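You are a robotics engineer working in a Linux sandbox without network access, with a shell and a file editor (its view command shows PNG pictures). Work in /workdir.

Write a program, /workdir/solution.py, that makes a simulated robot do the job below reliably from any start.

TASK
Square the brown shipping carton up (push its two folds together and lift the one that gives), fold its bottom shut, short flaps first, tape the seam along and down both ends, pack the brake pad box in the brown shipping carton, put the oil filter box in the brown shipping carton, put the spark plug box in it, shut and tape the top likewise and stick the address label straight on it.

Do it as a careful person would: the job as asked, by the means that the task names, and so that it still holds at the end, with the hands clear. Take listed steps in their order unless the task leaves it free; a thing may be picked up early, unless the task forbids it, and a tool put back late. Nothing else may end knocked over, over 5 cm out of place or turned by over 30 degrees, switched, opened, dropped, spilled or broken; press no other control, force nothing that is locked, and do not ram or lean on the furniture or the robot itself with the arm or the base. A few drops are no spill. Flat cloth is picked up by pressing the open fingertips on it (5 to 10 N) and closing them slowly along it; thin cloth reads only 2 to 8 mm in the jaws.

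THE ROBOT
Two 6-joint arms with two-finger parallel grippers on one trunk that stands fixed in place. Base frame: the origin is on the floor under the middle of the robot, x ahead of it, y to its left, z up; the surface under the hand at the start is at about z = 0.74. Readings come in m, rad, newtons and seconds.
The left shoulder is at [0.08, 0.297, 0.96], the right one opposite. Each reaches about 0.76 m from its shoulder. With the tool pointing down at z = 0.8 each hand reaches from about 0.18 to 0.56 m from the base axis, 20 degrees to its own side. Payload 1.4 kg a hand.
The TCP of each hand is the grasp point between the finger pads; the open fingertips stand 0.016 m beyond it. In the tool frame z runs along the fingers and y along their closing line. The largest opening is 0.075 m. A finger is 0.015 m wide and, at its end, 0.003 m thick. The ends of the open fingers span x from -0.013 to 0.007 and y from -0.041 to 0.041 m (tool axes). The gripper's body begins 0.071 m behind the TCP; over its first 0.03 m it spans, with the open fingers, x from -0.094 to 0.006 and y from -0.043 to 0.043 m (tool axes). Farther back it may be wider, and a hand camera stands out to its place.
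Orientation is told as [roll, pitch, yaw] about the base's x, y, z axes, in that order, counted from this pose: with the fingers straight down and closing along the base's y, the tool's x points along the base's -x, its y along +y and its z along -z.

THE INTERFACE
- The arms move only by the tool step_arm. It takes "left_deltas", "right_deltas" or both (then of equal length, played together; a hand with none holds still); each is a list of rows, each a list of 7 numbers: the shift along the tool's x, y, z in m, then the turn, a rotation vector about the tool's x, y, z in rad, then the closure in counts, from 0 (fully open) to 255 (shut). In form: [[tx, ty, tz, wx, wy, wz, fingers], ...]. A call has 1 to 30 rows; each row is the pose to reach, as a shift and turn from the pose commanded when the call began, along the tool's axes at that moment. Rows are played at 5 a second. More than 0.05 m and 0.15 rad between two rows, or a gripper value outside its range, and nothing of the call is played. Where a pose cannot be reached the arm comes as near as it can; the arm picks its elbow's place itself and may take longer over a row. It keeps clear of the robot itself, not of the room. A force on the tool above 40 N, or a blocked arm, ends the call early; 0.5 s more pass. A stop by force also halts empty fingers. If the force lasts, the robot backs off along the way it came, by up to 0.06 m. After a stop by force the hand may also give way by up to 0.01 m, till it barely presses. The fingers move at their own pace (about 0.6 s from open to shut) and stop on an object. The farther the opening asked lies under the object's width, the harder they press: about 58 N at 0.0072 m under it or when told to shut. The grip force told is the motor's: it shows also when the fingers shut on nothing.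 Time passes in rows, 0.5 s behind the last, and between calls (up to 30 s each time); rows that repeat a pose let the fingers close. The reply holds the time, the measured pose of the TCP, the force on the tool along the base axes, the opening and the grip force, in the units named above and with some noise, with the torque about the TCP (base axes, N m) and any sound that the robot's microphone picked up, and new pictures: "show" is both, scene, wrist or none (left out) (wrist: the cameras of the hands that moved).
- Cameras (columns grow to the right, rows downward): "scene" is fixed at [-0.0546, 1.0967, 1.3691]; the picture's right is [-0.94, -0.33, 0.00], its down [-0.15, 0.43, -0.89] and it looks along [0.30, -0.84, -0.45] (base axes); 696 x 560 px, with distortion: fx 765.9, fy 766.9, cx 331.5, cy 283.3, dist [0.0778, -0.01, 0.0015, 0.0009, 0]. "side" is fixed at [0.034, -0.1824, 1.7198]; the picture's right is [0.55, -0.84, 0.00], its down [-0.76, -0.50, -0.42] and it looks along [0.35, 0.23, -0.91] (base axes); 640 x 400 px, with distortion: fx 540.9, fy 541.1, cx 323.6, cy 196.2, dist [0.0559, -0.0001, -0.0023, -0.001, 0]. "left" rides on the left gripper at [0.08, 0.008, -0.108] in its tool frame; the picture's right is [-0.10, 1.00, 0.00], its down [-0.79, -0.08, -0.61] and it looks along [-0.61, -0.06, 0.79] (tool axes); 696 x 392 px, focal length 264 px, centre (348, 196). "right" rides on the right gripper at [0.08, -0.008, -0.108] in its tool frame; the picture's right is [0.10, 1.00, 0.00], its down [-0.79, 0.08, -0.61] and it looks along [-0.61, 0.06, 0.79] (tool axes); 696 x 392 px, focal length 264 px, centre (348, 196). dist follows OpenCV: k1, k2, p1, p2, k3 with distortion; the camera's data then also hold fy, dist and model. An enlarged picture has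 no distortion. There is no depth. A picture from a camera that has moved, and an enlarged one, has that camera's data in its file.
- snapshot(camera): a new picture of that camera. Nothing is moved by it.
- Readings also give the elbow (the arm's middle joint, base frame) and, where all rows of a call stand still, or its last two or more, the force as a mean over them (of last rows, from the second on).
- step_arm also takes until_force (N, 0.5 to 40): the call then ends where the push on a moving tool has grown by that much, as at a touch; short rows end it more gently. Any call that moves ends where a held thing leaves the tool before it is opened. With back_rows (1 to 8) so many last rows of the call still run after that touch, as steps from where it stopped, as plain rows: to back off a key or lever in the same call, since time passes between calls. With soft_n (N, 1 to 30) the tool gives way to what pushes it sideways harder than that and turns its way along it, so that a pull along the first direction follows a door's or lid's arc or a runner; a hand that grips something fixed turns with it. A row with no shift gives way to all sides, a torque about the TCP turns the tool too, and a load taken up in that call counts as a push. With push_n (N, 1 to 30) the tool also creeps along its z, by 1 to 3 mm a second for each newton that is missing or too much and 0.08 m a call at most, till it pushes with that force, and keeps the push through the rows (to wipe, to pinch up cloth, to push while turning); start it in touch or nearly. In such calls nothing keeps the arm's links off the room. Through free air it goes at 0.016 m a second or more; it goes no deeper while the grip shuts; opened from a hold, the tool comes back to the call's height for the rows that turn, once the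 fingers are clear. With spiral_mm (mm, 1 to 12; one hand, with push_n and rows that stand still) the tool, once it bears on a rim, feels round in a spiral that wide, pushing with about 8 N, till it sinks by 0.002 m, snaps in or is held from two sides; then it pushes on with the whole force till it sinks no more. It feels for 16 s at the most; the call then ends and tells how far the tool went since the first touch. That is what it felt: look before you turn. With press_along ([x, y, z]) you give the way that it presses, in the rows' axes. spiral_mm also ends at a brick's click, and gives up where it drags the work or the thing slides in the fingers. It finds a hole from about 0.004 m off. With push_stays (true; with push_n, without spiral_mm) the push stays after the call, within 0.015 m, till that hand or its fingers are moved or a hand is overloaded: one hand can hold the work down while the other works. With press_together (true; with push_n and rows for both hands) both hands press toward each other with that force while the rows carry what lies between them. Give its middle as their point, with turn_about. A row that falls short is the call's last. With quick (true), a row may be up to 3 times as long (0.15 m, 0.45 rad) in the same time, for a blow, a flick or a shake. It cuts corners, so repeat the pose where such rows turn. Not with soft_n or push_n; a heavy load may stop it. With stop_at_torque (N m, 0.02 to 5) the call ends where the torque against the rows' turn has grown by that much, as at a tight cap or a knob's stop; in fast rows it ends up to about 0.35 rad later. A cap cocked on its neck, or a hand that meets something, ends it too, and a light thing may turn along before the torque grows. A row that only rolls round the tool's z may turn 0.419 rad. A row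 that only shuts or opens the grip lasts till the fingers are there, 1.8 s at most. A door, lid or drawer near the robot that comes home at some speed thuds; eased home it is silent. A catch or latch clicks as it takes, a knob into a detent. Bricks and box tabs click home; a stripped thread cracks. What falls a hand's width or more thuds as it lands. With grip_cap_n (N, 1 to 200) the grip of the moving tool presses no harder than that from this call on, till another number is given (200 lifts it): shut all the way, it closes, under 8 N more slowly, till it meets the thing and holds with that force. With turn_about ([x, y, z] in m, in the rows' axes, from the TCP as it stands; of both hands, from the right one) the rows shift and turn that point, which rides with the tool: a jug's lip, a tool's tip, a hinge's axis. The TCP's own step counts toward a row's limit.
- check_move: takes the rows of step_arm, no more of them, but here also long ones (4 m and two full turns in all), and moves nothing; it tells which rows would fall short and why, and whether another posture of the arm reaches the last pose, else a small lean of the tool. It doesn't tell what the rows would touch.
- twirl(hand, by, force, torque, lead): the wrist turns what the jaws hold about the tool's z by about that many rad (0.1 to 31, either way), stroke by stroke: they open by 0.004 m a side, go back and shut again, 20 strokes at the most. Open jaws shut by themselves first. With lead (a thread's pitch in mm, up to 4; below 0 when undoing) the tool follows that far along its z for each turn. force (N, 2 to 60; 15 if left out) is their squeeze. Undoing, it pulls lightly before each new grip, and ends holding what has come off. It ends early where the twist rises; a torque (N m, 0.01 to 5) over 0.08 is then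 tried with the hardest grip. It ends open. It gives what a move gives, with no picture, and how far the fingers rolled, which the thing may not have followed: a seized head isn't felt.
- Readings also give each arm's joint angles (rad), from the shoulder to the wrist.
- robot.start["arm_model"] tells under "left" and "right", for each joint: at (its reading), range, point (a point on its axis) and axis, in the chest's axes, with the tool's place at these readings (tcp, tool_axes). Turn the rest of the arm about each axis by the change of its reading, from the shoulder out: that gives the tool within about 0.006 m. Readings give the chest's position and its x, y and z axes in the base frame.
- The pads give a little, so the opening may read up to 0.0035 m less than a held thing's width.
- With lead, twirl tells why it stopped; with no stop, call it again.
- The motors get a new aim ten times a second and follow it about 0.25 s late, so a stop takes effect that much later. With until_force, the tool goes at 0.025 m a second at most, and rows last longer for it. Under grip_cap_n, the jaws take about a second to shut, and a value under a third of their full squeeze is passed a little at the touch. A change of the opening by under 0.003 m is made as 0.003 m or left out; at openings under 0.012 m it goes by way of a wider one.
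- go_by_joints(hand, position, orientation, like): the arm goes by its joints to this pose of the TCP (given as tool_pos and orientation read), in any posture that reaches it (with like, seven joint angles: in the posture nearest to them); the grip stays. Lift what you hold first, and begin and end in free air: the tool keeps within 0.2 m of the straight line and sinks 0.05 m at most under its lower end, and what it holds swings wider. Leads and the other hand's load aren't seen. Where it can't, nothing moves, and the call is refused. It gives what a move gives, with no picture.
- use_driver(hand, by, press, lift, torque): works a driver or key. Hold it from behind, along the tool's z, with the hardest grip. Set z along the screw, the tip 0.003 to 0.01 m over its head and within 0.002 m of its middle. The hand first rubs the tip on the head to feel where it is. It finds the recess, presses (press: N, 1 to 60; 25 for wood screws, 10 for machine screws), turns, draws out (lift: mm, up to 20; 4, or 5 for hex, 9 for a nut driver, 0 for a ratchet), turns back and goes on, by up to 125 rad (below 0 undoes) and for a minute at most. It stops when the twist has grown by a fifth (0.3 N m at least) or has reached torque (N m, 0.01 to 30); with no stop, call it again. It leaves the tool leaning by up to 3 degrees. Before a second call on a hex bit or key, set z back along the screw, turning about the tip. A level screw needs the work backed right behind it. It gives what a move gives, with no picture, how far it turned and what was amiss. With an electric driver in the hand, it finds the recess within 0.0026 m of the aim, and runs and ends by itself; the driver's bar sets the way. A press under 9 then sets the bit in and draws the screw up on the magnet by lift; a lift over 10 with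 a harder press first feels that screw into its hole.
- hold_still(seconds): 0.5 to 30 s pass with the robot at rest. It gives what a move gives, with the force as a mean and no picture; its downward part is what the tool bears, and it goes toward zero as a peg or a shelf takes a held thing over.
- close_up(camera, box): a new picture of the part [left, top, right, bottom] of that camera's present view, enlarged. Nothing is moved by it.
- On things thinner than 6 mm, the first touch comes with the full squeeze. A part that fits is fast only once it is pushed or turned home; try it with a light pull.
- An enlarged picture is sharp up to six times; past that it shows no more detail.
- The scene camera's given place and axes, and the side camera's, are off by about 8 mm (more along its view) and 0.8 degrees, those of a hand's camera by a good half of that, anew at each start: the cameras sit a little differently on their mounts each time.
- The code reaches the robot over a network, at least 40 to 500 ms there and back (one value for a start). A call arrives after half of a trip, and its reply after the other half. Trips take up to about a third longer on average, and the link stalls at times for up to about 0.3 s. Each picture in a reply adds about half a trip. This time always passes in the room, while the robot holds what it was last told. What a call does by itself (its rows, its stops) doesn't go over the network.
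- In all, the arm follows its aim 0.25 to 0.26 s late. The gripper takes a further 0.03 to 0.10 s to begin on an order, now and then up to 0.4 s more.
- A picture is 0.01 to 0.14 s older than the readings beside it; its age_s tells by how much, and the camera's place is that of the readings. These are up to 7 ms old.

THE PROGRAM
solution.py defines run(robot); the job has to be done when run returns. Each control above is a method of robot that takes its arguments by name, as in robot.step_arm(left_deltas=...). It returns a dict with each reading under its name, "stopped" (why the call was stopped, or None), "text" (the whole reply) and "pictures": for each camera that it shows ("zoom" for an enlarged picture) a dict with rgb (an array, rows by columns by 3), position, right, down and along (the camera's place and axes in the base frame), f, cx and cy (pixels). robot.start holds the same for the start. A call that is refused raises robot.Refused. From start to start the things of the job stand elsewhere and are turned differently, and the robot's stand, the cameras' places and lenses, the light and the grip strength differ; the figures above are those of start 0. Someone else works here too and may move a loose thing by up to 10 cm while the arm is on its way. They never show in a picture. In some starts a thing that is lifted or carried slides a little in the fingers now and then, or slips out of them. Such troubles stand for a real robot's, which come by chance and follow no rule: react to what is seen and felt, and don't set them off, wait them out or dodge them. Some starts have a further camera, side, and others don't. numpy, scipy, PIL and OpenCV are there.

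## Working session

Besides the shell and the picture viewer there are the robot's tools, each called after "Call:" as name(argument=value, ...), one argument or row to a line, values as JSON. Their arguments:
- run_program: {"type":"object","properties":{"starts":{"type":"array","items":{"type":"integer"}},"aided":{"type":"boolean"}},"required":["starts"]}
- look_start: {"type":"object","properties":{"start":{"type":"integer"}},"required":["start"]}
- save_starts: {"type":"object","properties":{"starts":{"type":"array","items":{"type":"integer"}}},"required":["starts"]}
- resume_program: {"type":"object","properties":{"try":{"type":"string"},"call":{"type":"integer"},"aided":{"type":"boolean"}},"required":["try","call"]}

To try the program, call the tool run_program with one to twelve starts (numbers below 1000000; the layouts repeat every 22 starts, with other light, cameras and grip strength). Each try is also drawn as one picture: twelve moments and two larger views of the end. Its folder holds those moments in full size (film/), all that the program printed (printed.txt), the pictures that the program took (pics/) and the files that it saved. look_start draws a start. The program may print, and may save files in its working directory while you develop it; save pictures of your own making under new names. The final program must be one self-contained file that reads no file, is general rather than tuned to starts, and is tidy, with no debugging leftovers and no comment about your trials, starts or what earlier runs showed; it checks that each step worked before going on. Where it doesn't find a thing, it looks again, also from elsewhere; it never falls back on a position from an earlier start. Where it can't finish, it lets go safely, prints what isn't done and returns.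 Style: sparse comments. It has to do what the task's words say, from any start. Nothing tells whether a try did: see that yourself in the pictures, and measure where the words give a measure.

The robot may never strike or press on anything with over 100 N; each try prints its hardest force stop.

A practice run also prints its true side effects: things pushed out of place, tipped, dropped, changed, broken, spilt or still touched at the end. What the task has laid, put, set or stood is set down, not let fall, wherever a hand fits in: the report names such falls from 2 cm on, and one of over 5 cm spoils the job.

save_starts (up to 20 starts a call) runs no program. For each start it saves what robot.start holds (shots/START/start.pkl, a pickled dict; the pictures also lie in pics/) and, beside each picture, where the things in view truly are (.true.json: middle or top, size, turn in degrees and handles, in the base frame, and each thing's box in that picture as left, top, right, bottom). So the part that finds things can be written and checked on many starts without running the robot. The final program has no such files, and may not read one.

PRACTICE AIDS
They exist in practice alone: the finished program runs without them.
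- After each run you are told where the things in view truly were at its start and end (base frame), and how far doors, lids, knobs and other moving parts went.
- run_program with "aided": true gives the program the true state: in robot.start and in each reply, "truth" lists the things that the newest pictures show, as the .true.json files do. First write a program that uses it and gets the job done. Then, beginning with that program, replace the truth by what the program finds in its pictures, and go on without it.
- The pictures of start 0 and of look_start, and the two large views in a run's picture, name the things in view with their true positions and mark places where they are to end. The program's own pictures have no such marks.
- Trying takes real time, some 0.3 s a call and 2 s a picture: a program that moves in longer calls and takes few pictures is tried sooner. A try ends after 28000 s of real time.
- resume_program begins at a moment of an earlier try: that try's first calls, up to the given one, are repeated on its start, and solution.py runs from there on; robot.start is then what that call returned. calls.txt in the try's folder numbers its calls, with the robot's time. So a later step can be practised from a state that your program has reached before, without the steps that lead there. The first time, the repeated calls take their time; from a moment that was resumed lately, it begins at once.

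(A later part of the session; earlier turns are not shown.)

```bash
cd /workdir && cat src/a_geom.py src/b_arm.py
```

```text
import itertools
import math

import cv2
import numpy as np
from scipy import ndimage
from scipy.optimize import least_squares
from scipy.sparse.csgraph import dijkstra
from scipy.spatial.transform import Rotation

UP = np.array([0.0, 0.0, 1.0])
DOWN_POSE = np.diag([-1.0, 1.0, -1.0])
SIDES = ("left", "right")
rad = math.radians
deg = math.degrees


def vec(*a):
    return np.array(a, float)


def unit(v):
    v = np.asarray(v, float)
    return v / (np.linalg.norm(v) + 1e-12)


def rot(v):
    return Rotation.from_rotvec(np.asarray(v, float)).as_matrix()


def rotvec(R):
    return Rotation.from_matrix(R).as_rotvec()


def rx(a):
    c, s = math.cos(a), math.sin(a)
    return np.array([[1, 0, 0], [0, c, -s], [0, s, c]])


def ry(a):
    c, s = math.cos(a), math.sin(a)
    return np.array([[c, 0, s], [0, 1, 0], [-s, 0, c]])


def rz(a):
    c, s = math.cos(a), math.sin(a)
    return np.array([[c, -s, 0], [s, c, 0], [0, 0, 1]])


def wrap(a, period=2 * math.pi):
    return (a + period / 2) % period - period / 2


def pose(p=(0, 0, 0), R=None):
    T = np.eye(4)
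    T[:3, 3] = p
    if R is not None:
        T[:3, :3] = R
    return T


def inv(T):
    return pose(-T[:3, :3].T @ T[:3, 3], T[:3, :3].T)


def apply(T, p):
    return np.asarray(p, float) @ T[:3, :3].T + T[:3, 3]


def shifted(T, d):
    return pose(T[:3, 3] + d, T[:3, :3])


def turned(T, point, turn):
    R = rot(turn)
    return pose(point + R @ (T[:3, 3] - point), R @ T[:3, :3])


def blend(A, B, t):
    return pose(A[:3, 3] + t * (B[:3, 3] - A[:3, 3]), rot(t * rotvec(B[:3, :3] @ A[:3, :3].T)) @ A[:3, :3])


def gap(A, B):
    return np.linalg.norm(A[:3, 3] - B[:3, 3]), np.linalg.norm(rotvec(B[:3, :3] @ A[:3, :3].T))


def axes(z, x=None, y=None):
    z = unit(z)
    if y is None:
        y = np.cross(z, x)
    y = unit(y - z * np.dot(y, z))
    return np.column_stack([np.cross(y, z), y, z])


def down(yaw=0.0, pitch=0.0):
    """Fingers down, turned by yaw; a positive pitch lifts them away from the camera's side."""
    return rz(yaw) @ ry(-pitch) @ DOWN_POSE


def heading(angle):
    return vec(math.cos(angle), math.sin(angle), 0)


def azimuth(v):
    return math.atan2(v[1], v[0])


# ---------------------------------------------------------------- kinematics

BASE = {"left": vec(0.06, 0.3, 0.96), "right": vec(0.06, -0.3, 0.96)}
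SIGN = {"left": 1.0, "right": -1.0}
OTHER = {"left": "right", "right": "left"}
UPPER, FORE, FORE_BEND = 0.264, math.hypot(0.245, 0.06), math.atan2(0.06, 0.245)
WRIST, HAND, OFFSET = 0.074, 0.1663, 0.044
LOW = vec(-2.583, -1.536, 0.035, -1.536, 0.035, -2.059)
HIGH = vec(3.019, 2.059, 3.054, 1.536, 3.107, 2.059)
SLOWNESS = vec(2.0, 1.8, 1.8, 1.4, 1.4, 1.3)
TIP = vec(-0.002, 0, 0.016)


def links(side, q):
    """Shoulder, elbow, wrist and hand joints, the hand joint's axis and the tool's pose, for rows of joint angles."""
    q = np.atleast_2d(q)
    s = SIGN[side]
    yaw, fore = -s * q[:, 0], q[:, 1] + q[:, 2] - FORE_BEND
    pitch = q[:, 1] + q[:, 2] + q[:, 3] - math.pi

    def leaning(a):
        return np.stack([np.sin(a) * np.cos(yaw), np.sin(a) * np.sin(yaw), np.cos(a)], -1)

    shoulder = BASE[side] + 0.02 * leaning(0 * yaw + math.pi / 2)
    elbow = shoulder + UPPER * leaning(q[:, 1])
    wrist = elbow + FORE * leaning(fore)
    cross = wrist - WRIST * leaning(pitch)
    R = Rotation.from_euler("ZYX", np.stack([yaw, pitch, s * (q[:, 4] - math.pi / 2)], -1))
    R = (R * Rotation.from_euler("z", s * q[:, 5:6])).as_matrix()
    T = np.tile(np.eye(4), (len(q), 1, 1))
    T[:, :3, :3] = R @ DOWN_POSE
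    T[:, :3, 3] = cross + R @ vec(-OFFSET, 0, -HAND)
    return shoulder, elbow, wrist, cross, leaning(pitch + math.pi / 2), T


def tool(side, q):
    return links(side, q)[-1][0]


def solve(side, T):
    """Joint angles for a tool pose, and how far (rad) they stay inside the arm's limits."""
    s = SIGN[side]
    R = T[:3, :3]
    c = T[:3, 3] - OFFSET * R[:, 0] - HAND * R[:, 2] - BASE[side]
    yaw = math.atan2(c[1], c[0])
    M = rz(-yaw) @ R @ DOWN_POSE
    pitch = math.atan2(M[0, 2], M[2, 2])
    roll = -math.asin(max(-1.0, min(1.0, M[1, 2])))
    spin = math.atan2(M[1, 0], M[1, 1])
    r = math.hypot(c[0], c[1]) - 0.02 + WRIST * math.sin(pitch)
    h = c[2] + WRIST * math.cos(pitch)
    d = math.hypot(r, h)
    cosine = (d * d - UPPER ** 2 - FORE ** 2) / (2 * UPPER * FORE)
    bend = math.acos(max(-1.0, min(1.0, cosine)))
    lean = math.atan2(r, h) - math.atan2(FORE * math.sin(bend), UPPER + FORE * math.cos(bend))
    elbow = bend + FORE_BEND
    q = vec(-s * yaw, lean, elbow, wrap(pitch - lean - elbow + math.pi), math.pi / 2 + s * roll, s * spin)
    return q, min((q - LOW).min(), (HIGH - q).min(), (UPPER + FORE - d) * 12)


def jacobian(side, q):
    """How the TCP shifts and turns with each joint."""
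    T = links(side, q + 1e-5 * np.eye(7, 6, -1))[-1]
    D = T[1:, :3, :3] @ T[0, :3, :3].T
    return np.vstack([(T[1:, :3, 3] - T[0, :3, 3]).T, D[:, 2, 1], D[:, 0, 2], D[:, 1, 0]]) / 1e-5


def tip_at(point, R, at=TIP):
    return pose(point - R @ at, R)


# ---------------------------------------------------------------- shapes and free paths

TABLE = 0.74
FINGER = np.array([(-0.006, 0.003, 0.013, 0.003), (0.003, 0.003, 0.013, 0.003),
                   (-0.008, 0.004, 0.003, 0.004), (0.002, 0.004, 0.003, 0.004),
                   (-0.009, 0.006, -0.01, 0.006), (0, 0.006, -0.01, 0.006),
                   (-0.012, 0.009, -0.024, 0.009), (-0.003, 0.009, -0.024, 0.009),
                   (-0.018, 0.013, -0.04, 0.013), (-0.007, 0.013, -0.04, 0.013),
                   (-0.035, 0.016, -0.056, 0.016), (-0.01, 0.016, -0.056, 0.016)]
                  + [(x, y, -0.068, 0.011) for x in (-0.083, -0.06, -0.035, -0.005) for y in (0.011, 0.028)])
PALM = np.array([(x, y, -0.084, 0.014) for x in np.linspace(-0.08, -0.008, 4) for y in np.linspace(-0.032, 0.032, 4)]
                + [(-OFFSET, 0, z, 0.032) for z in (-0.115, -0.145, -0.175)]
                + [(-0.083, 0, -0.11, 0.015), (0.087, 0, -0.117, 0.025)]
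                + [(x, 0, -0.126, 0.009) for x in (0.005, 0.025, 0.045, 0.065)])
FIXED = {"table": (pose((0.8, 0, TABLE - 0.5)), vec(0.7, 1.2, 0.5)),
         "platform": (pose((-0.05, 0, 0.845)), vec(0.215, 0.44, 0.035)),
         "post": (pose((-0.02, 0, 1.3)), vec(0.05, 0.05, 0.45)),
         "left base": (pose((0.06, 0.3, 0.93)), vec(0.055, 0.05, 0.07)),
         "right base": (pose((0.06, -0.3, 0.93)), vec(0.055, 0.05, 0.07))}


def hand_balls(width):
    finger = FINGER + (0, width / 2, 0, 0)
    return np.vstack([finger, finger * (1, -1, 1, 1), PALM])


def arm_balls(side, q, carried, whole=False):
    """Centres and radii of balls that cover the arm and the balls that ride with the tool."""
    shoulder, elbow, wrist, cross, axis, T = links(side, q)
    P = [cross + 0.06 * axis, (cross + wrist) / 2 + 0.035 * axis, wrist]
    P += [elbow + t * (wrist - elbow) for t in (0, 0.2, 0.4, 0.6, 0.8)]
    radii = [0.038, 0.035, 0.038, 0.048, 0.043, 0.038, 0.035, 0.035]
    if whole:
        P += [shoulder + t * (elbow - shoulder) for t in (0.2, 0.4, 0.6, 0.8)]
        radii += [0.04] * 4
    hand = carried[:, :3] @ T[:, :3, :3].transpose(0, 2, 1) + T[:, None, :3, 3]
    return np.concatenate([hand, np.stack(P, 1)], 1), np.r_[carried[:, 3], radii]


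def box_distance(points, box):
    T, half = box
    out = np.abs(T[:3, :3].T @ (points - T[:3, 3]).reshape(-1, 3).T) - half[:, None]
    return (np.sqrt((np.maximum(out, 0) ** 2).sum(0)) + np.minimum(out.max(0), 0)).reshape(points.shape[:-1])


def ball_distance(points, radii, others, other_radii):
    square = (points ** 2).sum(-1)[..., None] + (others ** 2).sum(-1)[..., None, :] - 2 * points @ others.swapaxes(-1, -2)
    return (np.sqrt(np.abs(square)) - radii[:, None] - other_radii).min((-1, -2))


def duration(q0, q1):
    return float(np.linalg.norm((q1 - q0) * SLOWNESS))


def between(q0, q1):
    return q0 + np.linspace(0, 1, 2 + int(duration(q0, q1) / 0.09))[:, None] * (q1 - q0)


def free_path(side, q0, q1, room):
    """Joint waypoints round the obstacles; room gives the distance to each of them for rows of joint angles."""
    ends = room(np.array([q0, q1]))
    rng = np.random.default_rng(0)

    def clearance(a, b):
        Q = between(a, b)
        distances = room(Q)
        excused = np.minimum(*(end - 0.004 + 0.025 * np.abs(Q - q).sum(1)[:, None] ** 2 for end, q in zip(ends, (q0, q1))))
        return np.where(distances > excused, 1, distances).min()

    def roomy(poses, margin):
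        Q = np.array([q for q, slack in (solve(side, T) for T in poses) if slack > 0.06]).reshape(-1, 6)
        return list(Q[room(Q).min(1) > margin]) if len(Q) else []

    ways = [unit(way) for way in itertools.product((0, -1, 1), (0, -1, 1), (1, 0)) if any(way)]
    for margin in (0.035, 0.027, 0.018, 0.01):
        if clearance(q0, q1) > margin:
            return [q0, q1]
        nodes, edges = [q0, q1], {(0, 1): False}
        for k, T in enumerate((tool(side, q0), tool(side, q1))):
            near = roomy([shifted(T, reach * way) for reach in (0.05, 0.1, 0.16) for way in ways], margin + 0.005)
            for q in itertools.islice((q for q in near[::-1] if clearance(nodes[k], q) > margin), 8):
                edges[k, len(nodes)] = True
                nodes.append(q)
        for _ in range(3):
            cost = np.linalg.norm((np.array(nodes)[:, None] - nodes) * SLOWNESS, axis=2) + 0.3
            for k in np.flatnonzero(ends.min(1) < margin):
                cost[k] = cost[:, k] = [cost[k, j] * edges.get((k, j), False) for j in range(len(nodes))]
            for edge, free in edges.items():
                cost[edge] = cost[edge[::-1]] = cost[edge] * free
            for _ in range(70):
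                before = dijkstra(cost, indices=1, return_predecessors=True)[1]
                if before[0] < 0:
                    break
                path = [0]
                while path[-1] != 1:
                    path.append(before[path[-1]])
                for edge in map(tuple, map(sorted, itertools.pairwise(path))):
                    if edge not in edges:
                        edges[edge] = clearance(nodes[edge[0]], nodes[edge[1]]) > margin
                    if not edges[edge]:
                        cost[edge] = cost[edge[::-1]] = 0
                        break
                else:
                    return [nodes[i] for i in path]
            middles = links(side, q0 + rng.uniform(0, 1, (50, 1)) * (q1 - q0))[-1]
            nodes += roomy([pose(T[:3, 3] + rng.normal((0, 0.04 * SIGN[side], 0.1), 0.07), rot(rng.normal(0, 0.15, 3)) @ T[:3, :3])
                            for T in middles], margin + 0.02)[:10]
    return None
```

```bash
cd /workdir && cat src/c_motion.py src/d_things.py
```

```text
# ---------------------------------------------------------------- moving the soft arms

GAIN = vec(80, 80, 80, 10, 10, 10)
BAND = np.radians([0.2, 1.15, 0.9, 0.7, 0.6, 0.55])
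LEVER = vec(0.4, 0.4, 0.35, 0.25, 0.18, 0.1)
OPEN, SHUT = 0.075, 0.0


class Failed(Exception):
    pass


class Arm:
    """One arm's readings and aim; commands lead the aim by the joints' friction and by their give under load."""

    def __init__(self, side):
        self.side = side
        self.lead, self.trim = np.zeros(6), np.zeros(6)
        self.push, self.push_at = np.zeros(3), TIP
        self.weight, self.weight_at = 0.0, TIP
        self.carried = np.zeros((0, 4))
        self.opening = OPEN

    def read(self, reply):
        side = self.side
        R = Rotation.from_euler("xyz", reply[side + "_orientation"]).as_matrix() @ DOWN_POSE
        self.pose = pose(reply[side + "_tool_pos"], R)
        self.q = np.delete(reply[side + "_joint angles"], 2)
        self.force = vec(*reply[side + "_wrist_force"])
        self.width = reply[side + "_grip_width"]

    def rest_at(self, T):
        self.command, self.aim, self.aim_q = T, T, solve(self.side, T)[0]
        self.lead, self.trim, self.push = np.zeros(6), np.zeros(6), np.zeros(3)

    def command_for(self, T, push):
        q = solve(self.side, T)[0]
        self.lead = np.clip(self.lead + (q - self.aim_q) / 0.004, -1, 1)
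        self.aim, self.aim_q = T, q
        R, lift = T[:3, :3], self.weight * UP
        wrench = np.r_[push + lift, np.cross(R @ self.push_at, push) + np.cross(R @ self.weight_at, lift)]
        q = q + self.lead * BAND + self.trim + jacobian(self.side, q).T @ wrench / GAIN
        return tool(self.side, np.clip(q, np.maximum(LOW, (-9, -9, 0.35, -9, -9, -9)) + 0.02, HIGH - 0.02))

    def miss(self, along=None):
        if along is not None:
            return abs((self.tip - apply(self.aim, TIP)) @ along)
        distance, angle = gap(self.aim, self.pose)
        return max(distance, angle / 8)

    def correct(self, tolerance):
        error, offset = self.aim_q - self.q, self.lead * BAND + self.trim
        way = np.sign(error)
        driven = (offset + error) * way > 0.3 * BAND
        wanted = np.where(driven, offset + error + 0.05 * way * BAND, 0.7 * way * BAND)
        offset = np.where(np.abs(error) * LEVER > tolerance, wanted, offset)
        self.lead = np.clip(offset / BAND, -1, 1)
        self.trim = np.clip(offset - self.lead * BAND, -0.06, 0.06)

    def balls(self, width=None):
        return np.vstack([hand_balls(max(self.width, self.opening) if width is None else width), self.carried])

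    @property
    def tip(self):
        return apply(self.pose, TIP)


class Body:
    def __init__(self, robot):
        self.robot = robot
        self.arm = {side: Arm(side) for side in SIDES}
        self.left, self.right = self.arm["left"], self.arm["right"]
        self.boxes, self.stopped = dict(FIXED), None
        for arm in self.arm.values():
            arm.read(robot.start)
            arm.rest_at(arm.pose)

    def call(self, name, **args):
        reply = getattr(self.robot, name)(**args)
        if "left_tool_pos" in reply:
            for arm in self.arm.values():
                arm.read(reply)
        return reply

    def home(self, side):
        """Makes the arm's commanded pose known by sending it, by its joints, to where it is."""
        arm = self.arm[side]
        T = arm.pose
        angles = Rotation.from_matrix(T[:3, :3] @ DOWN_POSE).as_euler("xyz")
        self.call("go_by_joints", hand=side, position=T[:3, 3].tolist(), orientation=angles.tolist(),
                  like=np.insert(arm.q, 2, 0).tolist())
        arm.rest_at(T)

    def room(self, side, ignore=(), width=None, other=None, alone=False):
        """A function that gives the arm's distance to each obstacle for rows of joint angles."""
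        boxes = [box for name, box in self.boxes.items() if not name.startswith(tuple(ignore))]
        mate = self.arm[OTHER[side]]
        others, other_radii = arm_balls(mate.side, mate.aim_q if other is None else other, mate.balls(), whole=True)
        carried = self.arm[side].balls(width)

        def distances(Q):
            points, radii = arm_balls(side, Q, carried)
            out = [(box_distance(points, box) - radii).min(1) for box in boxes]
            return np.stack(out if alone else out + [ball_distance(points, radii, others, other_radii)], 1)
        return distances

    def merit(self, side, poses, ignore=(), width=None, alone=True):
        """How well poses suit the arm: 1 with ample room and reach, below 0 where they are impossible."""
        solved = [solve(side, T) for T in poses]
        slack = min(s for _, s in solved) / 0.35
        if slack < 0:
            return slack - 1
        return min(1.0, slack, self.room(side, ignore, width, alone=alone)(np.array([q for q, _ in solved])).min() / 0.025)

    def best(self, side, options, poses_of, also=lambda option: 1, **room):
        """The earliest of the options whose poses suit the arm about best."""
        merits = [min(self.merit(side, poses_of(option), **room), also(option)) - 0.002 * k for k, option in enumerate(options)]
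        k = int(np.argmax(merits))
        return options[k], merits[k]

    def play(self, rows, hold, pushes=None, **args):
        """Plays aims row by row; returns False if the robot stopped early."""
        commands = {}
        for side, aims in rows.items():
            arm = self.arm[side]
            start, arm.push = arm.push, (pushes or {}).get(side, arm.push)
            commands[side] = [arm.command] + [arm.command_for(T, start + (arm.push - start) * (k + 1) / len(aims))
                                              for k, T in enumerate(aims)]
        fine = {side: [] for side in rows}
        for k in range(len(next(iter(rows.values())))):
            gaps = np.array([gap(c[k], c[k + 1]) for c in commands.values()])
            n = max(1, math.ceil((gaps / (0.049, 0.147)).max()))
            for side, c in commands.items():
                fine[side] += [blend(c[k], c[k + 1], (i + 1) / n) for i in range(n)]
        fine = {side: c + c[-1:] * hold for side, c in fine.items()}
        for first in range(0, len(next(iter(fine.values()))), 30):
            for side, c in fine.items():
                arm = self.arm[side]
                steps = [inv(arm.command) @ T for T in c[first:first + 30]]
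                closure = round(255 * (1 - arm.opening / OPEN))
                args[side + "_deltas"] = [[*D[:3, 3].tolist(), *rotvec(D[:3, :3]).tolist(), closure] for D in steps]
                arm.command = c[first:first + 30][-1]
            self.stopped = self.call("step_arm", **args)["stopped"]
            if self.stopped:
                for side in rows:
                    self.arm[side].rest_at(self.arm[side].pose)
                return False
        return True

    def move(self, left=None, right=None, speed=0.12, spin=0.6, hold=0, grip=None, push=None, rows=1, **args):
        """Straight moves through poses, for one hand or for both in step."""
        paths = {side: p if isinstance(p, list) else [p] for side, p in zip(SIDES, (left, right)) if p is not None}
        for side in [*(grip or {}), *(push or {})]:
            paths.setdefault(side, [self.arm[side].aim])
            self.arm[side].opening = (grip or {}).get(side, self.arm[side].opening)
        aims = {side: [self.arm[side].aim] for side in paths}
        for k in range(max(len(p) for p in paths.values())):
            legs = {side: (aims[side][-1], p[min(k, len(p) - 1)]) for side, p in paths.items()}
            n = max(rows, math.ceil(5 * (np.array([gap(*leg) for leg in legs.values()]) / (speed, spin)).max() - 1e-6))
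            for side, leg in legs.items():
                aims[side] += [blend(*leg, (i + 1) / n) for i in range(n)]
        return self.play({side: a[1:] for side, a in aims.items()}, hold, push, **args)

    def touch(self, side, way, force=7):
        """Moves by at most the way until the hand meets something; tells whether it did."""
        return not self.move(**{side: shifted(self.arm[side].aim, way)}, speed=0.025, hold=1, until_force=force)

    def grip(self, side, opening, force=200):
        self.move(grip={side: opening}, hold=4, grip_cap_n=force)
        return self.arm[side].width

    def settle(self, *sides, tolerance=0.003, along=None, tries=3):
        """Works off what the joints' friction has left between the aim and the hand."""
        for _ in range(tries):
            off = [self.arm[side] for side in sides if self.arm[side].miss(along) > tolerance]
            if not off:
                return
            for arm in off:
                arm.correct(tolerance / 3)
            self.move(**{arm.side: arm.aim for arm in off}, hold=1)

    def go(self, left=None, right=None, grip=None, ignore=(), pace=1.0, settle=True):
        """Takes one hand or both through free air to their poses."""
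        goals = {side: solve(side, T)[0] for side, T in zip(SIDES, (left, right)) if T is not None}
        for side, opening in (grip or {}).items():
            self.arm[side].opening = opening
        for _ in range(3):
            if all(self.follow(part, pace) for part in self.plan(goals, ignore)):
                if settle:
                    self.settle(*goals)
                return
        raise Failed("an arm is blocked")

    def plan(self, goals, ignore):
        for order in itertools.permutations(goals):
            paths, other = {}, None
            for side in order:
                paths[side] = free_path(side, self.arm[side].aim_q, goals[side], self.room(side, ignore, other=other))
                other = goals[side]
            if all(paths.values()):
                if len(paths) == 2:
                    balls = [arm_balls(s, self.sample(paths[s], 30), self.arm[s].balls(), whole=True) for s in SIDES]
                    apart = ball_distance(*balls[0], *balls[1])
                    if apart.min() > min(0.04, apart[0], apart[-1]) - 0.003:
                        return [paths]
                return [{side: paths[side]} for side in order]
        raise Failed("no free path for the arms")

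    @staticmethod
    def sample(path, count):
        time = np.cumsum([0] + [duration(a, b) + 1e-6 for a, b in zip(path, path[1:])])
        at = np.linspace(0, time[-1], count + 1)
        return np.stack([np.interp(at, time, column) for column in np.array(path).T], 1)

    def follow(self, paths, pace):
        steps = [sum(np.array(gap(A, B)) for A, B in itertools.pairwise(links(side, self.sample(path, 10))[-1]))
                 for side, path in paths.items()]
        count = math.ceil((np.array(steps) / (0.044, 0.13)).max() / pace + 0.01)
        for side in paths:
            self.arm[side].trim = np.zeros(6)
        return self.play({side: list(links(side, self.sample(path, count))[-1][1:]) for side, path in paths.items()},
                         1, {side: np.zeros(3) for side in paths})


# ---------------------------------------------------------------- the things

BOARD = 0.0037
LENGTH, WIDTH, FLAP = 0.21, 0.15, 0.0765
HINGE = {"front": 0.0506, "back": 0.0506, "left": 0.0467, "right": 0.0467}
END = {"top": 1.0, "bottom": -1.0}
GOODS = {"brake pad box": vec(0.1, 0.052, 0.028), "oil filter box": vec(0.05, 0.05, 0.042),
         "spark plug box": vec(0.088, 0.025, 0.025)}
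FEEDER = vec(0.118, 0.12, 0.075)
LABEL = vec(0.114, 0.076, 0.0)

# The gun's frame: origin under the handle's middle, x toward the roller, z up while it lies on its plate.
ROLLER, ROLLER_RADIUS = vec(0.229, -0.037, 0.029), 0.012
ROLL, ROLL_RADIUS = vec(0.125, 0.024, 0.029), 0.054
GUN_WEIGHT = 4.0
GUN_BALLS = np.array([(x, 0, 0.029, 0.018) for x in np.linspace(-0.05, 0.05, 5)]
                     + [(*(ROLL + 0.038 * heading(a))[:2], z, 0.017) for a in np.arange(8) * math.pi / 4 for z in (0.016, 0.042)]
                     + [(x, y, z, 0.013) for x, y in ((0.229, -0.037), (0.208, -0.02), (0.185, -0.02)) for z in (0.013, 0.029, 0.045)]
                     + [(0.058, y, 0.006, 0.012) for y in (0.0, 0.02, 0.04)])


class Carton:
    """Frame: origin in the middle of the walls, x toward the top, y toward the left wall, z toward the back wall."""

    def __init__(self, T, angle, flaps=None):
        self.T, self.angle = T, angle
        self.flaps = dict(flaps or {(wall, end): 0.0 for wall in HINGE for end in END})

    def corners(self):
        across, rise = vec(0, LENGTH / 2, 0), WIDTH / 2 * vec(0, -math.cos(self.angle), math.sin(self.angle))
        return [across - rise, -across - rise, rise - across, rise + across]

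    def panels(self):
        """Boxes of the walls and flaps; their x runs toward the top or the flap's edge, their z points outward."""
        out, corners = {}, self.corners()
        for k, wall in enumerate(("front", "right", "back", "left")):
            a, b = corners[k], corners[(k + 1) % 4]
            normal = np.cross(vec(1, 0, 0), unit(b - a))
            middle, half = (a + b + BOARD * normal) / 2, np.linalg.norm(b - a) / 2
            out[wall] = (self.T @ pose(middle, axes(normal, x=vec(1, 0, 0))), vec(HINGE[wall], half, BOARD / 2))
            for end, sign in END.items():
                fold, straight = self.flaps[wall, end], vec(sign, 0, 0)
                along = straight * math.cos(fold) - normal * math.sin(fold)
                R = axes(normal * math.cos(fold) + straight * math.sin(fold), x=along)
                T = pose(middle + HINGE[wall] * straight + FLAP / 2 * along, R)
                out[f"{wall} {end}"] = (self.T @ T, vec(FLAP / 2, half - 0.003, BOARD / 2))
        return out


def gun_boxes(G):
    return {"gun handle": (G @ pose((0, 0, 0.025)), vec(0.065, 0.012, 0.023)),
            "gun roll": (G @ pose(ROLL), vec(0.052, 0.052, 0.03)),
            "gun roller": (G @ pose((0.21, -0.02, 0.029)), vec(0.032, 0.03, 0.03))}


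def feeder_boxes(F):
    return {"feeder": (F @ pose((0, 0, FEEDER[2] / 2)), FEEDER / 2),
            "feeder label": (F @ pose((-0.03, 0, FEEDER[2])), vec(0.057, 0.04, 0.002))}


def leaflet_boxes(F):
    return {"leaflet": (F @ pose(R=ry(rad(27))) @ pose((0.03, 0, 0.15)), vec(0.03, 0.21, 0.15))}
```

```bash
cd /workdir && cat src/g_job.py
```

```text
# ---------------------------------------------------------------- the job

class Job:
    def __init__(self, robot):
        self.body = Body(robot)
        self.carton = None

    def note_carton(self):
        self.body.boxes.update({"carton " + name: box for name, box in self.carton.panels().items()})

    def floor_frame(self):
        """The frame on the table under the middle of the lying carton's front wall."""
        carton = self.carton
        middle = apply(carton.T, sum(carton.corners()[:2]) / 2)
        return pose((*middle[:2], TABLE), rz(azimuth(carton.T[:3, 1]) - math.pi / 2))

    @staticmethod
    def on_fold(B, angle):
        """The right hand with its fingertips on the fold between the right and back walls, at this wall angle."""
        R = rx(rad(np.interp(deg(angle), (0, 90, 150), (28, 35, 15)))) @ down(0, rad(15))
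        return B @ tip_at(vec(0, -LENGTH / 2 - WIDTH * math.cos(angle), BOARD + WIDTH * math.sin(angle)), R, TIP + (0, 0.003, 0))

    def bend(self, B, start, end, along, backstop=False, speed=0.07):
        """Carries the fold along its arc, bearing on the right wall toward its hinge."""
        wall = B[:3, :3] @ vec(0, -math.cos(end), math.sin(end))
        across = B[:3, :3] @ vec(0, math.sin(end), math.cos(end))
        push = {"right": -along * wall + (3.5 * min(1.0, end) if end > start else 0) * across}
        if backstop:
            push["left"] = -0.8 * (push["right"] @ B[:3, 1]) * B[:3, 1] - 3 * UP
        angles = np.linspace(start, end, 2 + int(abs(end - start) / 0.15))[1:]
        return self.body.move(right=[self.on_fold(B, a) for a in angles], push=push, speed=speed)

    def open_carton(self):
        body, B = self.body, self.floor_frame()
        y = B[:3, 1]
        stop = B @ tip_at(vec(0, LENGTH / 2 + 0.014, 0), rx(rad(-28)) @ down(0, rad(15)))
        beside = shifted(self.on_fold(B, rad(2)), -0.016 * y)
        body.go(shifted(stop, 0.035 * UP), shifted(beside, 0.03 * UP), grip=dict.fromkeys(SIDES, SHUT))
        body.move(shifted(stop, 0.018 * UP), shifted(beside, 0.01 * UP), speed=0.05)
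        for side in SIDES:
            body.touch(side, -0.03 * UP)
        lift = body.right.tip[2] + 0.0058 - apply(beside, TIP)[2]
        B = shifted(B, (apply(inv(B), body.left.tip)[1] - 0.003 - LENGTH / 2) * y + lift * UP)
        hook = self.on_fold(B, rad(2))
        body.move(right=[shifted(beside, lift * UP), shifted(hook, -0.002 * y)], push={"left": -3 * UP}, speed=0.03)
        body.move(right=shifted(hook, -0.007 * y), speed=0.03, hold=1)
        self.check('before settle')
        body.settle("right", tolerance=0.0012, along=UP, tries=5)
        self.check('settled')
        self.bend(B, rad(2), rad(2), 10, True)
        self.check('squeeze')
        angle = rad(2)
        for end, along, speed in ((8, 26, 0.02), (25, 15, 0.04), (60, 12, 0.07), (90, 9, 0.07)):
            self.bend(B, angle, rad(end), along, True, speed)
            angle = rad(end)
            self.check(f'arc {end}')
        body.move(left=[shifted(stop, 0.02 * y + 0.02 * UP), shifted(stop, 0.17 * y + 0.16 * UP)], push={"left": np.zeros(3)}, speed=0.2)
        return B

    def overbend(self, B, to):
        body = self.body
        self.bend(B, rad(90), rad(115), 8)
        self.check('115')
        self.bend(B, rad(115), to, 4)
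        body.move(right=body.right.aim, hold=2)
        self.check('bent')
        self.bend(B, to, rad(90), 2, speed=0.1)
        self.check('back')
        body.move(right=shifted(body.right.aim, 0.04 * UP - 0.02 * B[:3, 1]), push={"right": np.zeros(3)})
        self.check('free')

    def level_frame(self):
        """The frame in the carton's middle with y toward its left wall and z up."""
        T = self.carton.T
        return pose(T[:3, 3], rz(azimuth(T[:3, 1]) - math.pi / 2))

    def carry(self, frames):
        """Pinches the carton's end walls and takes its level frame through the given poses."""
        body, L = self.body, frames[0]

        def hand(side, lean, pitch, off=0.0):
            R = ry(-rad(pitch)) @ rx(-SIGN[side] * rad(lean)) @ DOWN_POSE
            return tip_at(vec(0, SIGN[side] * (LENGTH / 2 + BOARD + 0.003 + off), 0), R)
        options = [(lean, pitch) for lean in (38, 45, 52) for pitch in (55, 45, 65, 35, 75, 25, 15)]
        chosen = {side: body.best(side, options, lambda o: [F @ hand(side, *o, 0.01) for F in frames], ignore=("carton",), width=0)
                  for side in SIDES}
        print(chosen)
        extra = dict.fromkeys(SIDES, 0.0)
        hands = lambda Fs, off=0.0: {side: [F @ hand(side, *chosen[side][0], off + extra[side]) for F in Fs] for side in SIDES}
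        squeeze = lambda F: {side: -SIGN[side] * 8 * F[:3, 1] for side in SIDES}
        body.go(**{side: T[0] for side, T in hands([L], 0.025).items()}, grip=dict.fromkeys(SIDES, SHUT))
        body.move(**hands([L], -0.002), speed=0.04)
        body.move(**hands([L]), push=squeeze(L), rows=3, hold=1)
        self.check('pinched')
        over = sum(SIGN[side] * (arm.tip - apply(arm.aim, TIP)) @ L[:3, 1] for side, arm in body.arm.items())
        extra = dict.fromkeys(SIDES, over / 2)
        print('over', over)
        body.move(**hands([L]))
        body.move(**hands(frames[1:-1]), push=squeeze(frames[-1]), speed=0.1)
        self.check('turned')
        body.move(**hands(frames[-1:]), speed=0.05, hold=1)
        self.check('down')
        body.move(**hands(frames[-1:], 0.002), push=dict.fromkeys(SIDES, np.zeros(3)), rows=3)
        body.move(**hands(frames[-1:], 0.03), speed=0.08)
        self.check('released')
        self.carton.T = frames[-1] @ inv(L) @ self.carton.T
        self.note_carton()

    def turn(self, spot, height):
        """Turns the carton's near side up and sets it down with its middle at this height."""
        L = self.level_frame()
        goal, top = shifted(spot, height * UP), TABLE + 0.17
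        frames = [L, pose((*L[:2, 3], top - 0.02), L[:3, :3] @ ry(rad(8)))]
        frames += [pose((*blend(L, goal, t)[:2, 3], top), blend(L, goal, t)[:3, :3] @ ry(rad(90 * t))) for t in (0.25, 0.5, 0.75, 1)]
        self.carry(frames + [goal @ pose(R=ry(rad(90)))])

    def place(self, spot):
        L = self.level_frame()
        goal = pose((*spot[:2, 3], L[2, 3]), spot[:3, :3])
        self.carry([L] + [shifted(blend(L, goal, t), 0.018 * UP) for t in (0, 0.5, 1)] + [goal])

    def fold_flap(self, side, long, wait):
        """One hand folds the upright flap on its side while the other bears against the opposite wall."""
        body, L, mate = self.body, self.level_frame(), OTHER[side]
        out = SIGN[side] * (vec(1, 0, 0) if long else vec(0, 1, 0))
        half = ((WIDTH if long else LENGTH) + BOARD) / 2
        hinge = half * out + HINGE["front" if long else "left"] * UP
        facing = lambda a: out * math.cos(a) + UP * math.sin(a)

        def on_flap(a, R, off=0.0):
            radius = np.interp(deg(a), (50, 90), (0.063, 0.053))
            return L @ tip_at(hinge + radius * facing(a + math.pi / 2) + (0.004 + off) * facing(a), R)

        def on_wall(R, off=0.0):
            return L @ tip_at(0.034 * UP - (half + 0.004 + off) * out, R)

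        def leaning(away):
            return [rot(rad(lean) * np.cross(UP, away)) @ down(rad(yaw), rad(pitch))
                    for yaw in (0, -90, -110, -130) for lean in (20, 0, 35) for pitch in (15, 40, 55)]
        arc = np.radians([0, 45, 90])
        R, m = body.best(side, leaning(out), lambda R: [on_flap(a, R, 0.028) for a in arc[:1]], width=0,
                         also=lambda R: body.merit(side, [on_flap(a, R) for a in arc], ("carton",), 0))
        Rb, mb = body.best(mate, leaning(-out), lambda R: [on_wall(R, 0.028)], width=0,
                           also=lambda R: body.merit(mate, [on_wall(R)], ("carton",), 0))
        print(side, R[:, 2], m, Rb[:, 2], mb)
        body.go(**{side: on_flap(0, R, 0.022), mate: on_wall(Rb, 0.022)}, grip=dict.fromkeys(SIDES, SHUT))
        body.move(**{side: on_flap(0, R), mate: on_wall(Rb)}, speed=0.05)
        angle, force = 0.0, 7.0 if long else 5.0
        for _ in range(12):
            aim = min(math.pi / 2, angle + rad(20))
            push = -force * L[:3, :3] @ facing(max(aim, rad(25)))
            body.move(**{side: on_flap(aim, R)}, push={side: push, mate: -push * (1, 1, 0)}, speed=0.06, hold=1, rows=2)
            give = (apply(inv(L), body.arm[mate].tip) @ out + half + 0.004) * out
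            tip = apply(inv(L), body.arm[side].tip) - give - hinge
            angle = math.atan2(-tip @ out, tip[2]) + 0.004 / np.linalg.norm(tip)
            force = np.clip(force + 10 * (aim - angle - 0.03), 3, 14)
            self.check(f'fold {deg(angle):.0f} f={force:.1f} r={np.linalg.norm(tip):.3f} give={give @ out:.3f}')
            if angle > rad(80):
                break
        body.move(**{side: on_flap(math.pi / 2, R, -0.003)}, push={side: -(force + 1) * UP, mate: np.zeros(3)}, hold=5 * wait)
        self.check('pressed')
        body.move(**{side: [on_flap(rad(a), R, 0.004) for a in (65, 45, 25)], mate: [on_wall(Rb, 0.022)]}, push={side: np.zeros(3)})
        self.check('back')

    def hold_flaps(self, along=0.07, force=12):
        body, L = self.body, self.level_frame()
        T = L @ tip_at(vec(0, along, HINGE["front"] + BOARD), down(rad(-90), rad(38)))
        body.go(left=shifted(T, 0.06 * UP), grip={"left": OPEN})
        body.move(left=shifted(T, 0.035 * UP), speed=0.05)
        body.move(left=T, push={"left": -10 * UP}, speed=0.04, hold=1)
        self.check('down')
        body.move(push={"left": -force * UP}, grip={"left": 0.034}, rows=3, hold=2)
        self.check('held')

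    def seize_gun(self, G, H):
        body = self.body
        body.boxes.update(gun_boxes(G))
        body.go(right=shifted(G @ H, 0.06 * UP), grip={"right": 0.06})
        body.move(right=shifted(G @ H, 0.008 * UP), speed=0.08)
        body.settle("right")
        body.move(right=G @ H, speed=0.04)
        print('width', body.grip("right", SHUT))
        for name in gun_boxes(G):
            del body.boxes[name]
        body.right.carried = np.c_[apply(inv(H), GUN_BALLS[:, :3]), GUN_BALLS[:, 3]]
        body.right.weight, body.right.weight_at = GUN_WEIGHT, apply(inv(H), (0.12, 0.015, 0.029))

    def lay_gun(self, G, H):
        body = self.body
        body.move(right=shifted(G @ H, 0.002 * UP), speed=0.04, hold=1)
        body.right.weight, body.right.carried = 0.0, np.zeros((0, 4))
        body.move(right=G @ H, hold=1)
        body.grip("right", 0.06)
        body.move(right=shifted(G @ H, 0.07 * UP))
        body.boxes.update(gun_boxes(G))

    def swing_gun(self, G, angle):
        body = self.body
        frames = [turned(G, apply(G, ROLL), t * angle * UP) for t in (0, 0.5, 1)]
        options = [pose((0.03, 0, 0.024), down(0, rad(p))) for p in (30, 15, 45, 0)]
        H, merit = body.best("right", options, lambda H: [shifted(F @ H, z * UP) for F in frames for z in (0, 0.07)], ignore=("gun", "table"))
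        print('swing', merit)
        self.seize_gun(G, H)
        body.move(right=[shifted(F @ H, 0.025 * UP) for F in frames], speed=0.08)
        self.lay_gun(frames[-1], H)
        return frames[-1]

    def gun_pose(self, L, along, height, tilt, across=0.0):
        """The gun upright over the seam, with its roller here and its handle leaning ahead by the tilt."""
        R = axes(vec(-1, 0, 0), x=vec(0, -math.sin(tilt), -math.cos(tilt)))
        return L @ pose(vec(across, along, HINGE["front"] + BOARD + height), R) @ pose(-ROLLER)

    def on_short_flap(self, L, side, angle, pitch, radius=0.055):
        s = SIGN[side]
        roll = np.interp(deg(angle), (0, 100, 140), (20, 20, 3))
        inward, outward = vec(0, -s * math.sin(angle), math.cos(angle)), vec(0, s * math.cos(angle), math.sin(angle))
        point = vec(-0.026, s * (LENGTH + BOARD) / 2, HINGE[side]) + radius * inward + (BOARD / 2 + 0.002) * outward
        return L @ tip_at(point, rx(-s * rad(roll)) @ down(0, pitch * np.interp(deg(angle), (0, 90, 130), (1, 1, 0))))

    def fold_short(self, to):
        body, L = self.body, self.level_frame()
        pitch = rad(15)
        arc = lambda a, b: {side: [self.on_short_flap(L, side, t, pitch) for t in np.linspace(a, b, 2 + int(abs(b - a) / 0.25))] for side in SIDES}
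        body.go(**{side: self.on_short_flap(L, side, rad(-20), pitch) for side in SIDES}, grip=dict.fromkeys(SIDES, SHUT))
        for angle in to:
            body.move(**arc(rad(-10) if angle == to[0] else rad(20), angle), speed=0.07, hold=2)
            self.check(f'folded {deg(angle):.0f}')
            body.move(**arc(angle, rad(20)), speed=0.12, hold=1)
            self.check('back')

    def slide_flat(self, target):
        """Drags the flat carton under both hands' fingertips until its floor frame is the target."""
        body, B = self.body, self.floor_frame()
        spots = {"left": vec(0, 0.06, 0.011), "right": vec(0, -0.17, 0.011)}
        tips, pulls = {}, {}
        for side, spot in spots.items():
            ends = apply(B, spot), apply(target, spot)
            options = [down(yaw, pitch) for pitch in (0.2, 0.5, 0) for yaw in (0, 0.4, -0.4)]
            R, _ = body.best(side, options, lambda R: [tip_at(p + 0.03 * UP, R) for p in ends], ignore=("carton",), width=0)
            tips[side], pulls[side] = tip_at(ends[0], R), ends[1] - ends[0]
        body.go(*(shifted(tips[side], 0.025 * UP) for side in SIDES), grip=dict.fromkeys(SIDES, SHUT))
        for side in SIDES:
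            body.touch(side, -0.04 * UP)
        rest = {side: body.arm[side].aim for side in SIDES}
        body.move(push={side: -3 * UP + 2.5 * unit(pulls[side]) for side in SIDES})
        body.move(*(shifted(rest[side], pulls[side]) for side in SIDES), speed=0.08, hold=1)
        self.check('dragged')
        body.move(*(shifted(body.arm[side].aim, 0.05 * UP) for side in SIDES), push=dict.fromkeys(SIDES, np.zeros(3)))

    def grasps(self, name):
        """Tool poses in a box's own frame that take it across its width."""
        size = GOODS[name]
        turns = range(4) if size[0] == size[1] else (0, 2)
        return [pose((0, 0, 0.012 - size[2] / 2), down(k * math.pi / 2, rad(pitch))) @ pose(-TIP)
                for pitch in (0, 15, -15, 30, 45) for k in turns]

    def shift_box(self, name, places):
        """Moves a box to the first of the places that a hand can serve well."""
        body = self.body
        T, half = body.boxes.pop(name)
        lifted = lambda P: [P, shifted(P, 0.06 * UP)]
        options = [(body.merit(side, lifted(T @ H), ("table",)), side, H) for side in SIDES for H in self.grasps(name)]
        options = sorted((o for o in options if o[0] > 0.1), key=lambda o: -round(o[0], 1))[:6]
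        plans = [(min(merit, body.merit(side, lifted(P @ H), ("table",)), 0.6) - 0.01 * k, side, H, P)
                 for merit, side, H in options for k, place in enumerate(places)
                 for P in (pose((*place, T[2, 3]), rz(a) @ T[:3, :3]) for a in (0, 0.6, -0.6, 1.2, -1.2))]
        merit, side, H, P = max(plans, key=lambda plan: plan[0])
        print(name, merit, side, P[:3, 3])
        body.boxes[name] = T, half
        body.go(**{side: shifted(T @ H, 0.06 * UP)}, grip={side: OPEN})
        del body.boxes[name]
        body.move(**{side: T @ H}, speed=0.08, hold=1)
        print('width', body.grip(side, SHUT, 12))
        body.move(**{side: shifted(T @ H, 0.08 * UP)})
        body.arm[side].carried = np.array([(*apply(inv(H), (x, 0, 0)), half[1] * 1.2) for x in (half[1] - half[0], half[0] - half[1])])
        body.go(**{side: shifted(P @ H, 0.05 * UP)})
        body.move(**{side: shifted(P @ H, 0.012 * UP)}, speed=0.08)
        body.touch(side, -0.025 * UP)
        body.grip(side, OPEN)
        body.arm[side].carried = np.zeros((0, 4))
        body.move(**{side: shifted(P @ H, 0.08 * UP)})
        body.boxes[name] = P, half

    def make_room(self):
        body, B = self.body, self.floor_frame()
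        x = max(0.38, min(B[0, 3] + 0.02, 0.5))
        feeder = body.boxes.get("feeder")
        y = 0.02 if feeder is None or feeder[0][0, 3] > x + 0.2 else max(0.02, feeder[0][1, 3] + 0.06 + 0.255 + 0.1)
        target = pose((x, y, TABLE))
        zones = [(blend(B, target, t) @ pose((0, -0.075, 0)), vec(0.137, 0.19, 1)) for t in (0.3, 0.6, 1)]
        zones.append((target @ pose((0, 0.1, 0)), vec(0.137, 0.09, 1)))
        for name in GOODS:
            T, half = body.boxes[name]
            outline = apply(T, half * np.array(list(itertools.product((-1, 0, 1), (-1, 1), (0,)))))
            if min(box_distance(outline, zone).min() for zone in zones) < 0:
                grid = np.array([(px, py, TABLE) for px in np.arange(x - 0.04, 0.66, 0.03) for py in np.arange(0.1, y + 0.33, 0.03)])
                clear = np.min([box_distance(grid, zone) for zone in zones]
                               + [box_distance(grid, body.boxes[other]) - 0.03 for other in GOODS if other != name], 0)
                grid = grid[clear > np.linalg.norm(half[:2]) + 0.005]
                self.shift_box(name, grid[np.argsort(np.linalg.norm(grid[:, :2] - (0.42, 0.3), axis=1))][:8, :2])
        if (np.array(gap(B, target)) > (0.015, 0.08)).any():
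            self.slide_flat(target)
        print('target', target[:3, 3])
```

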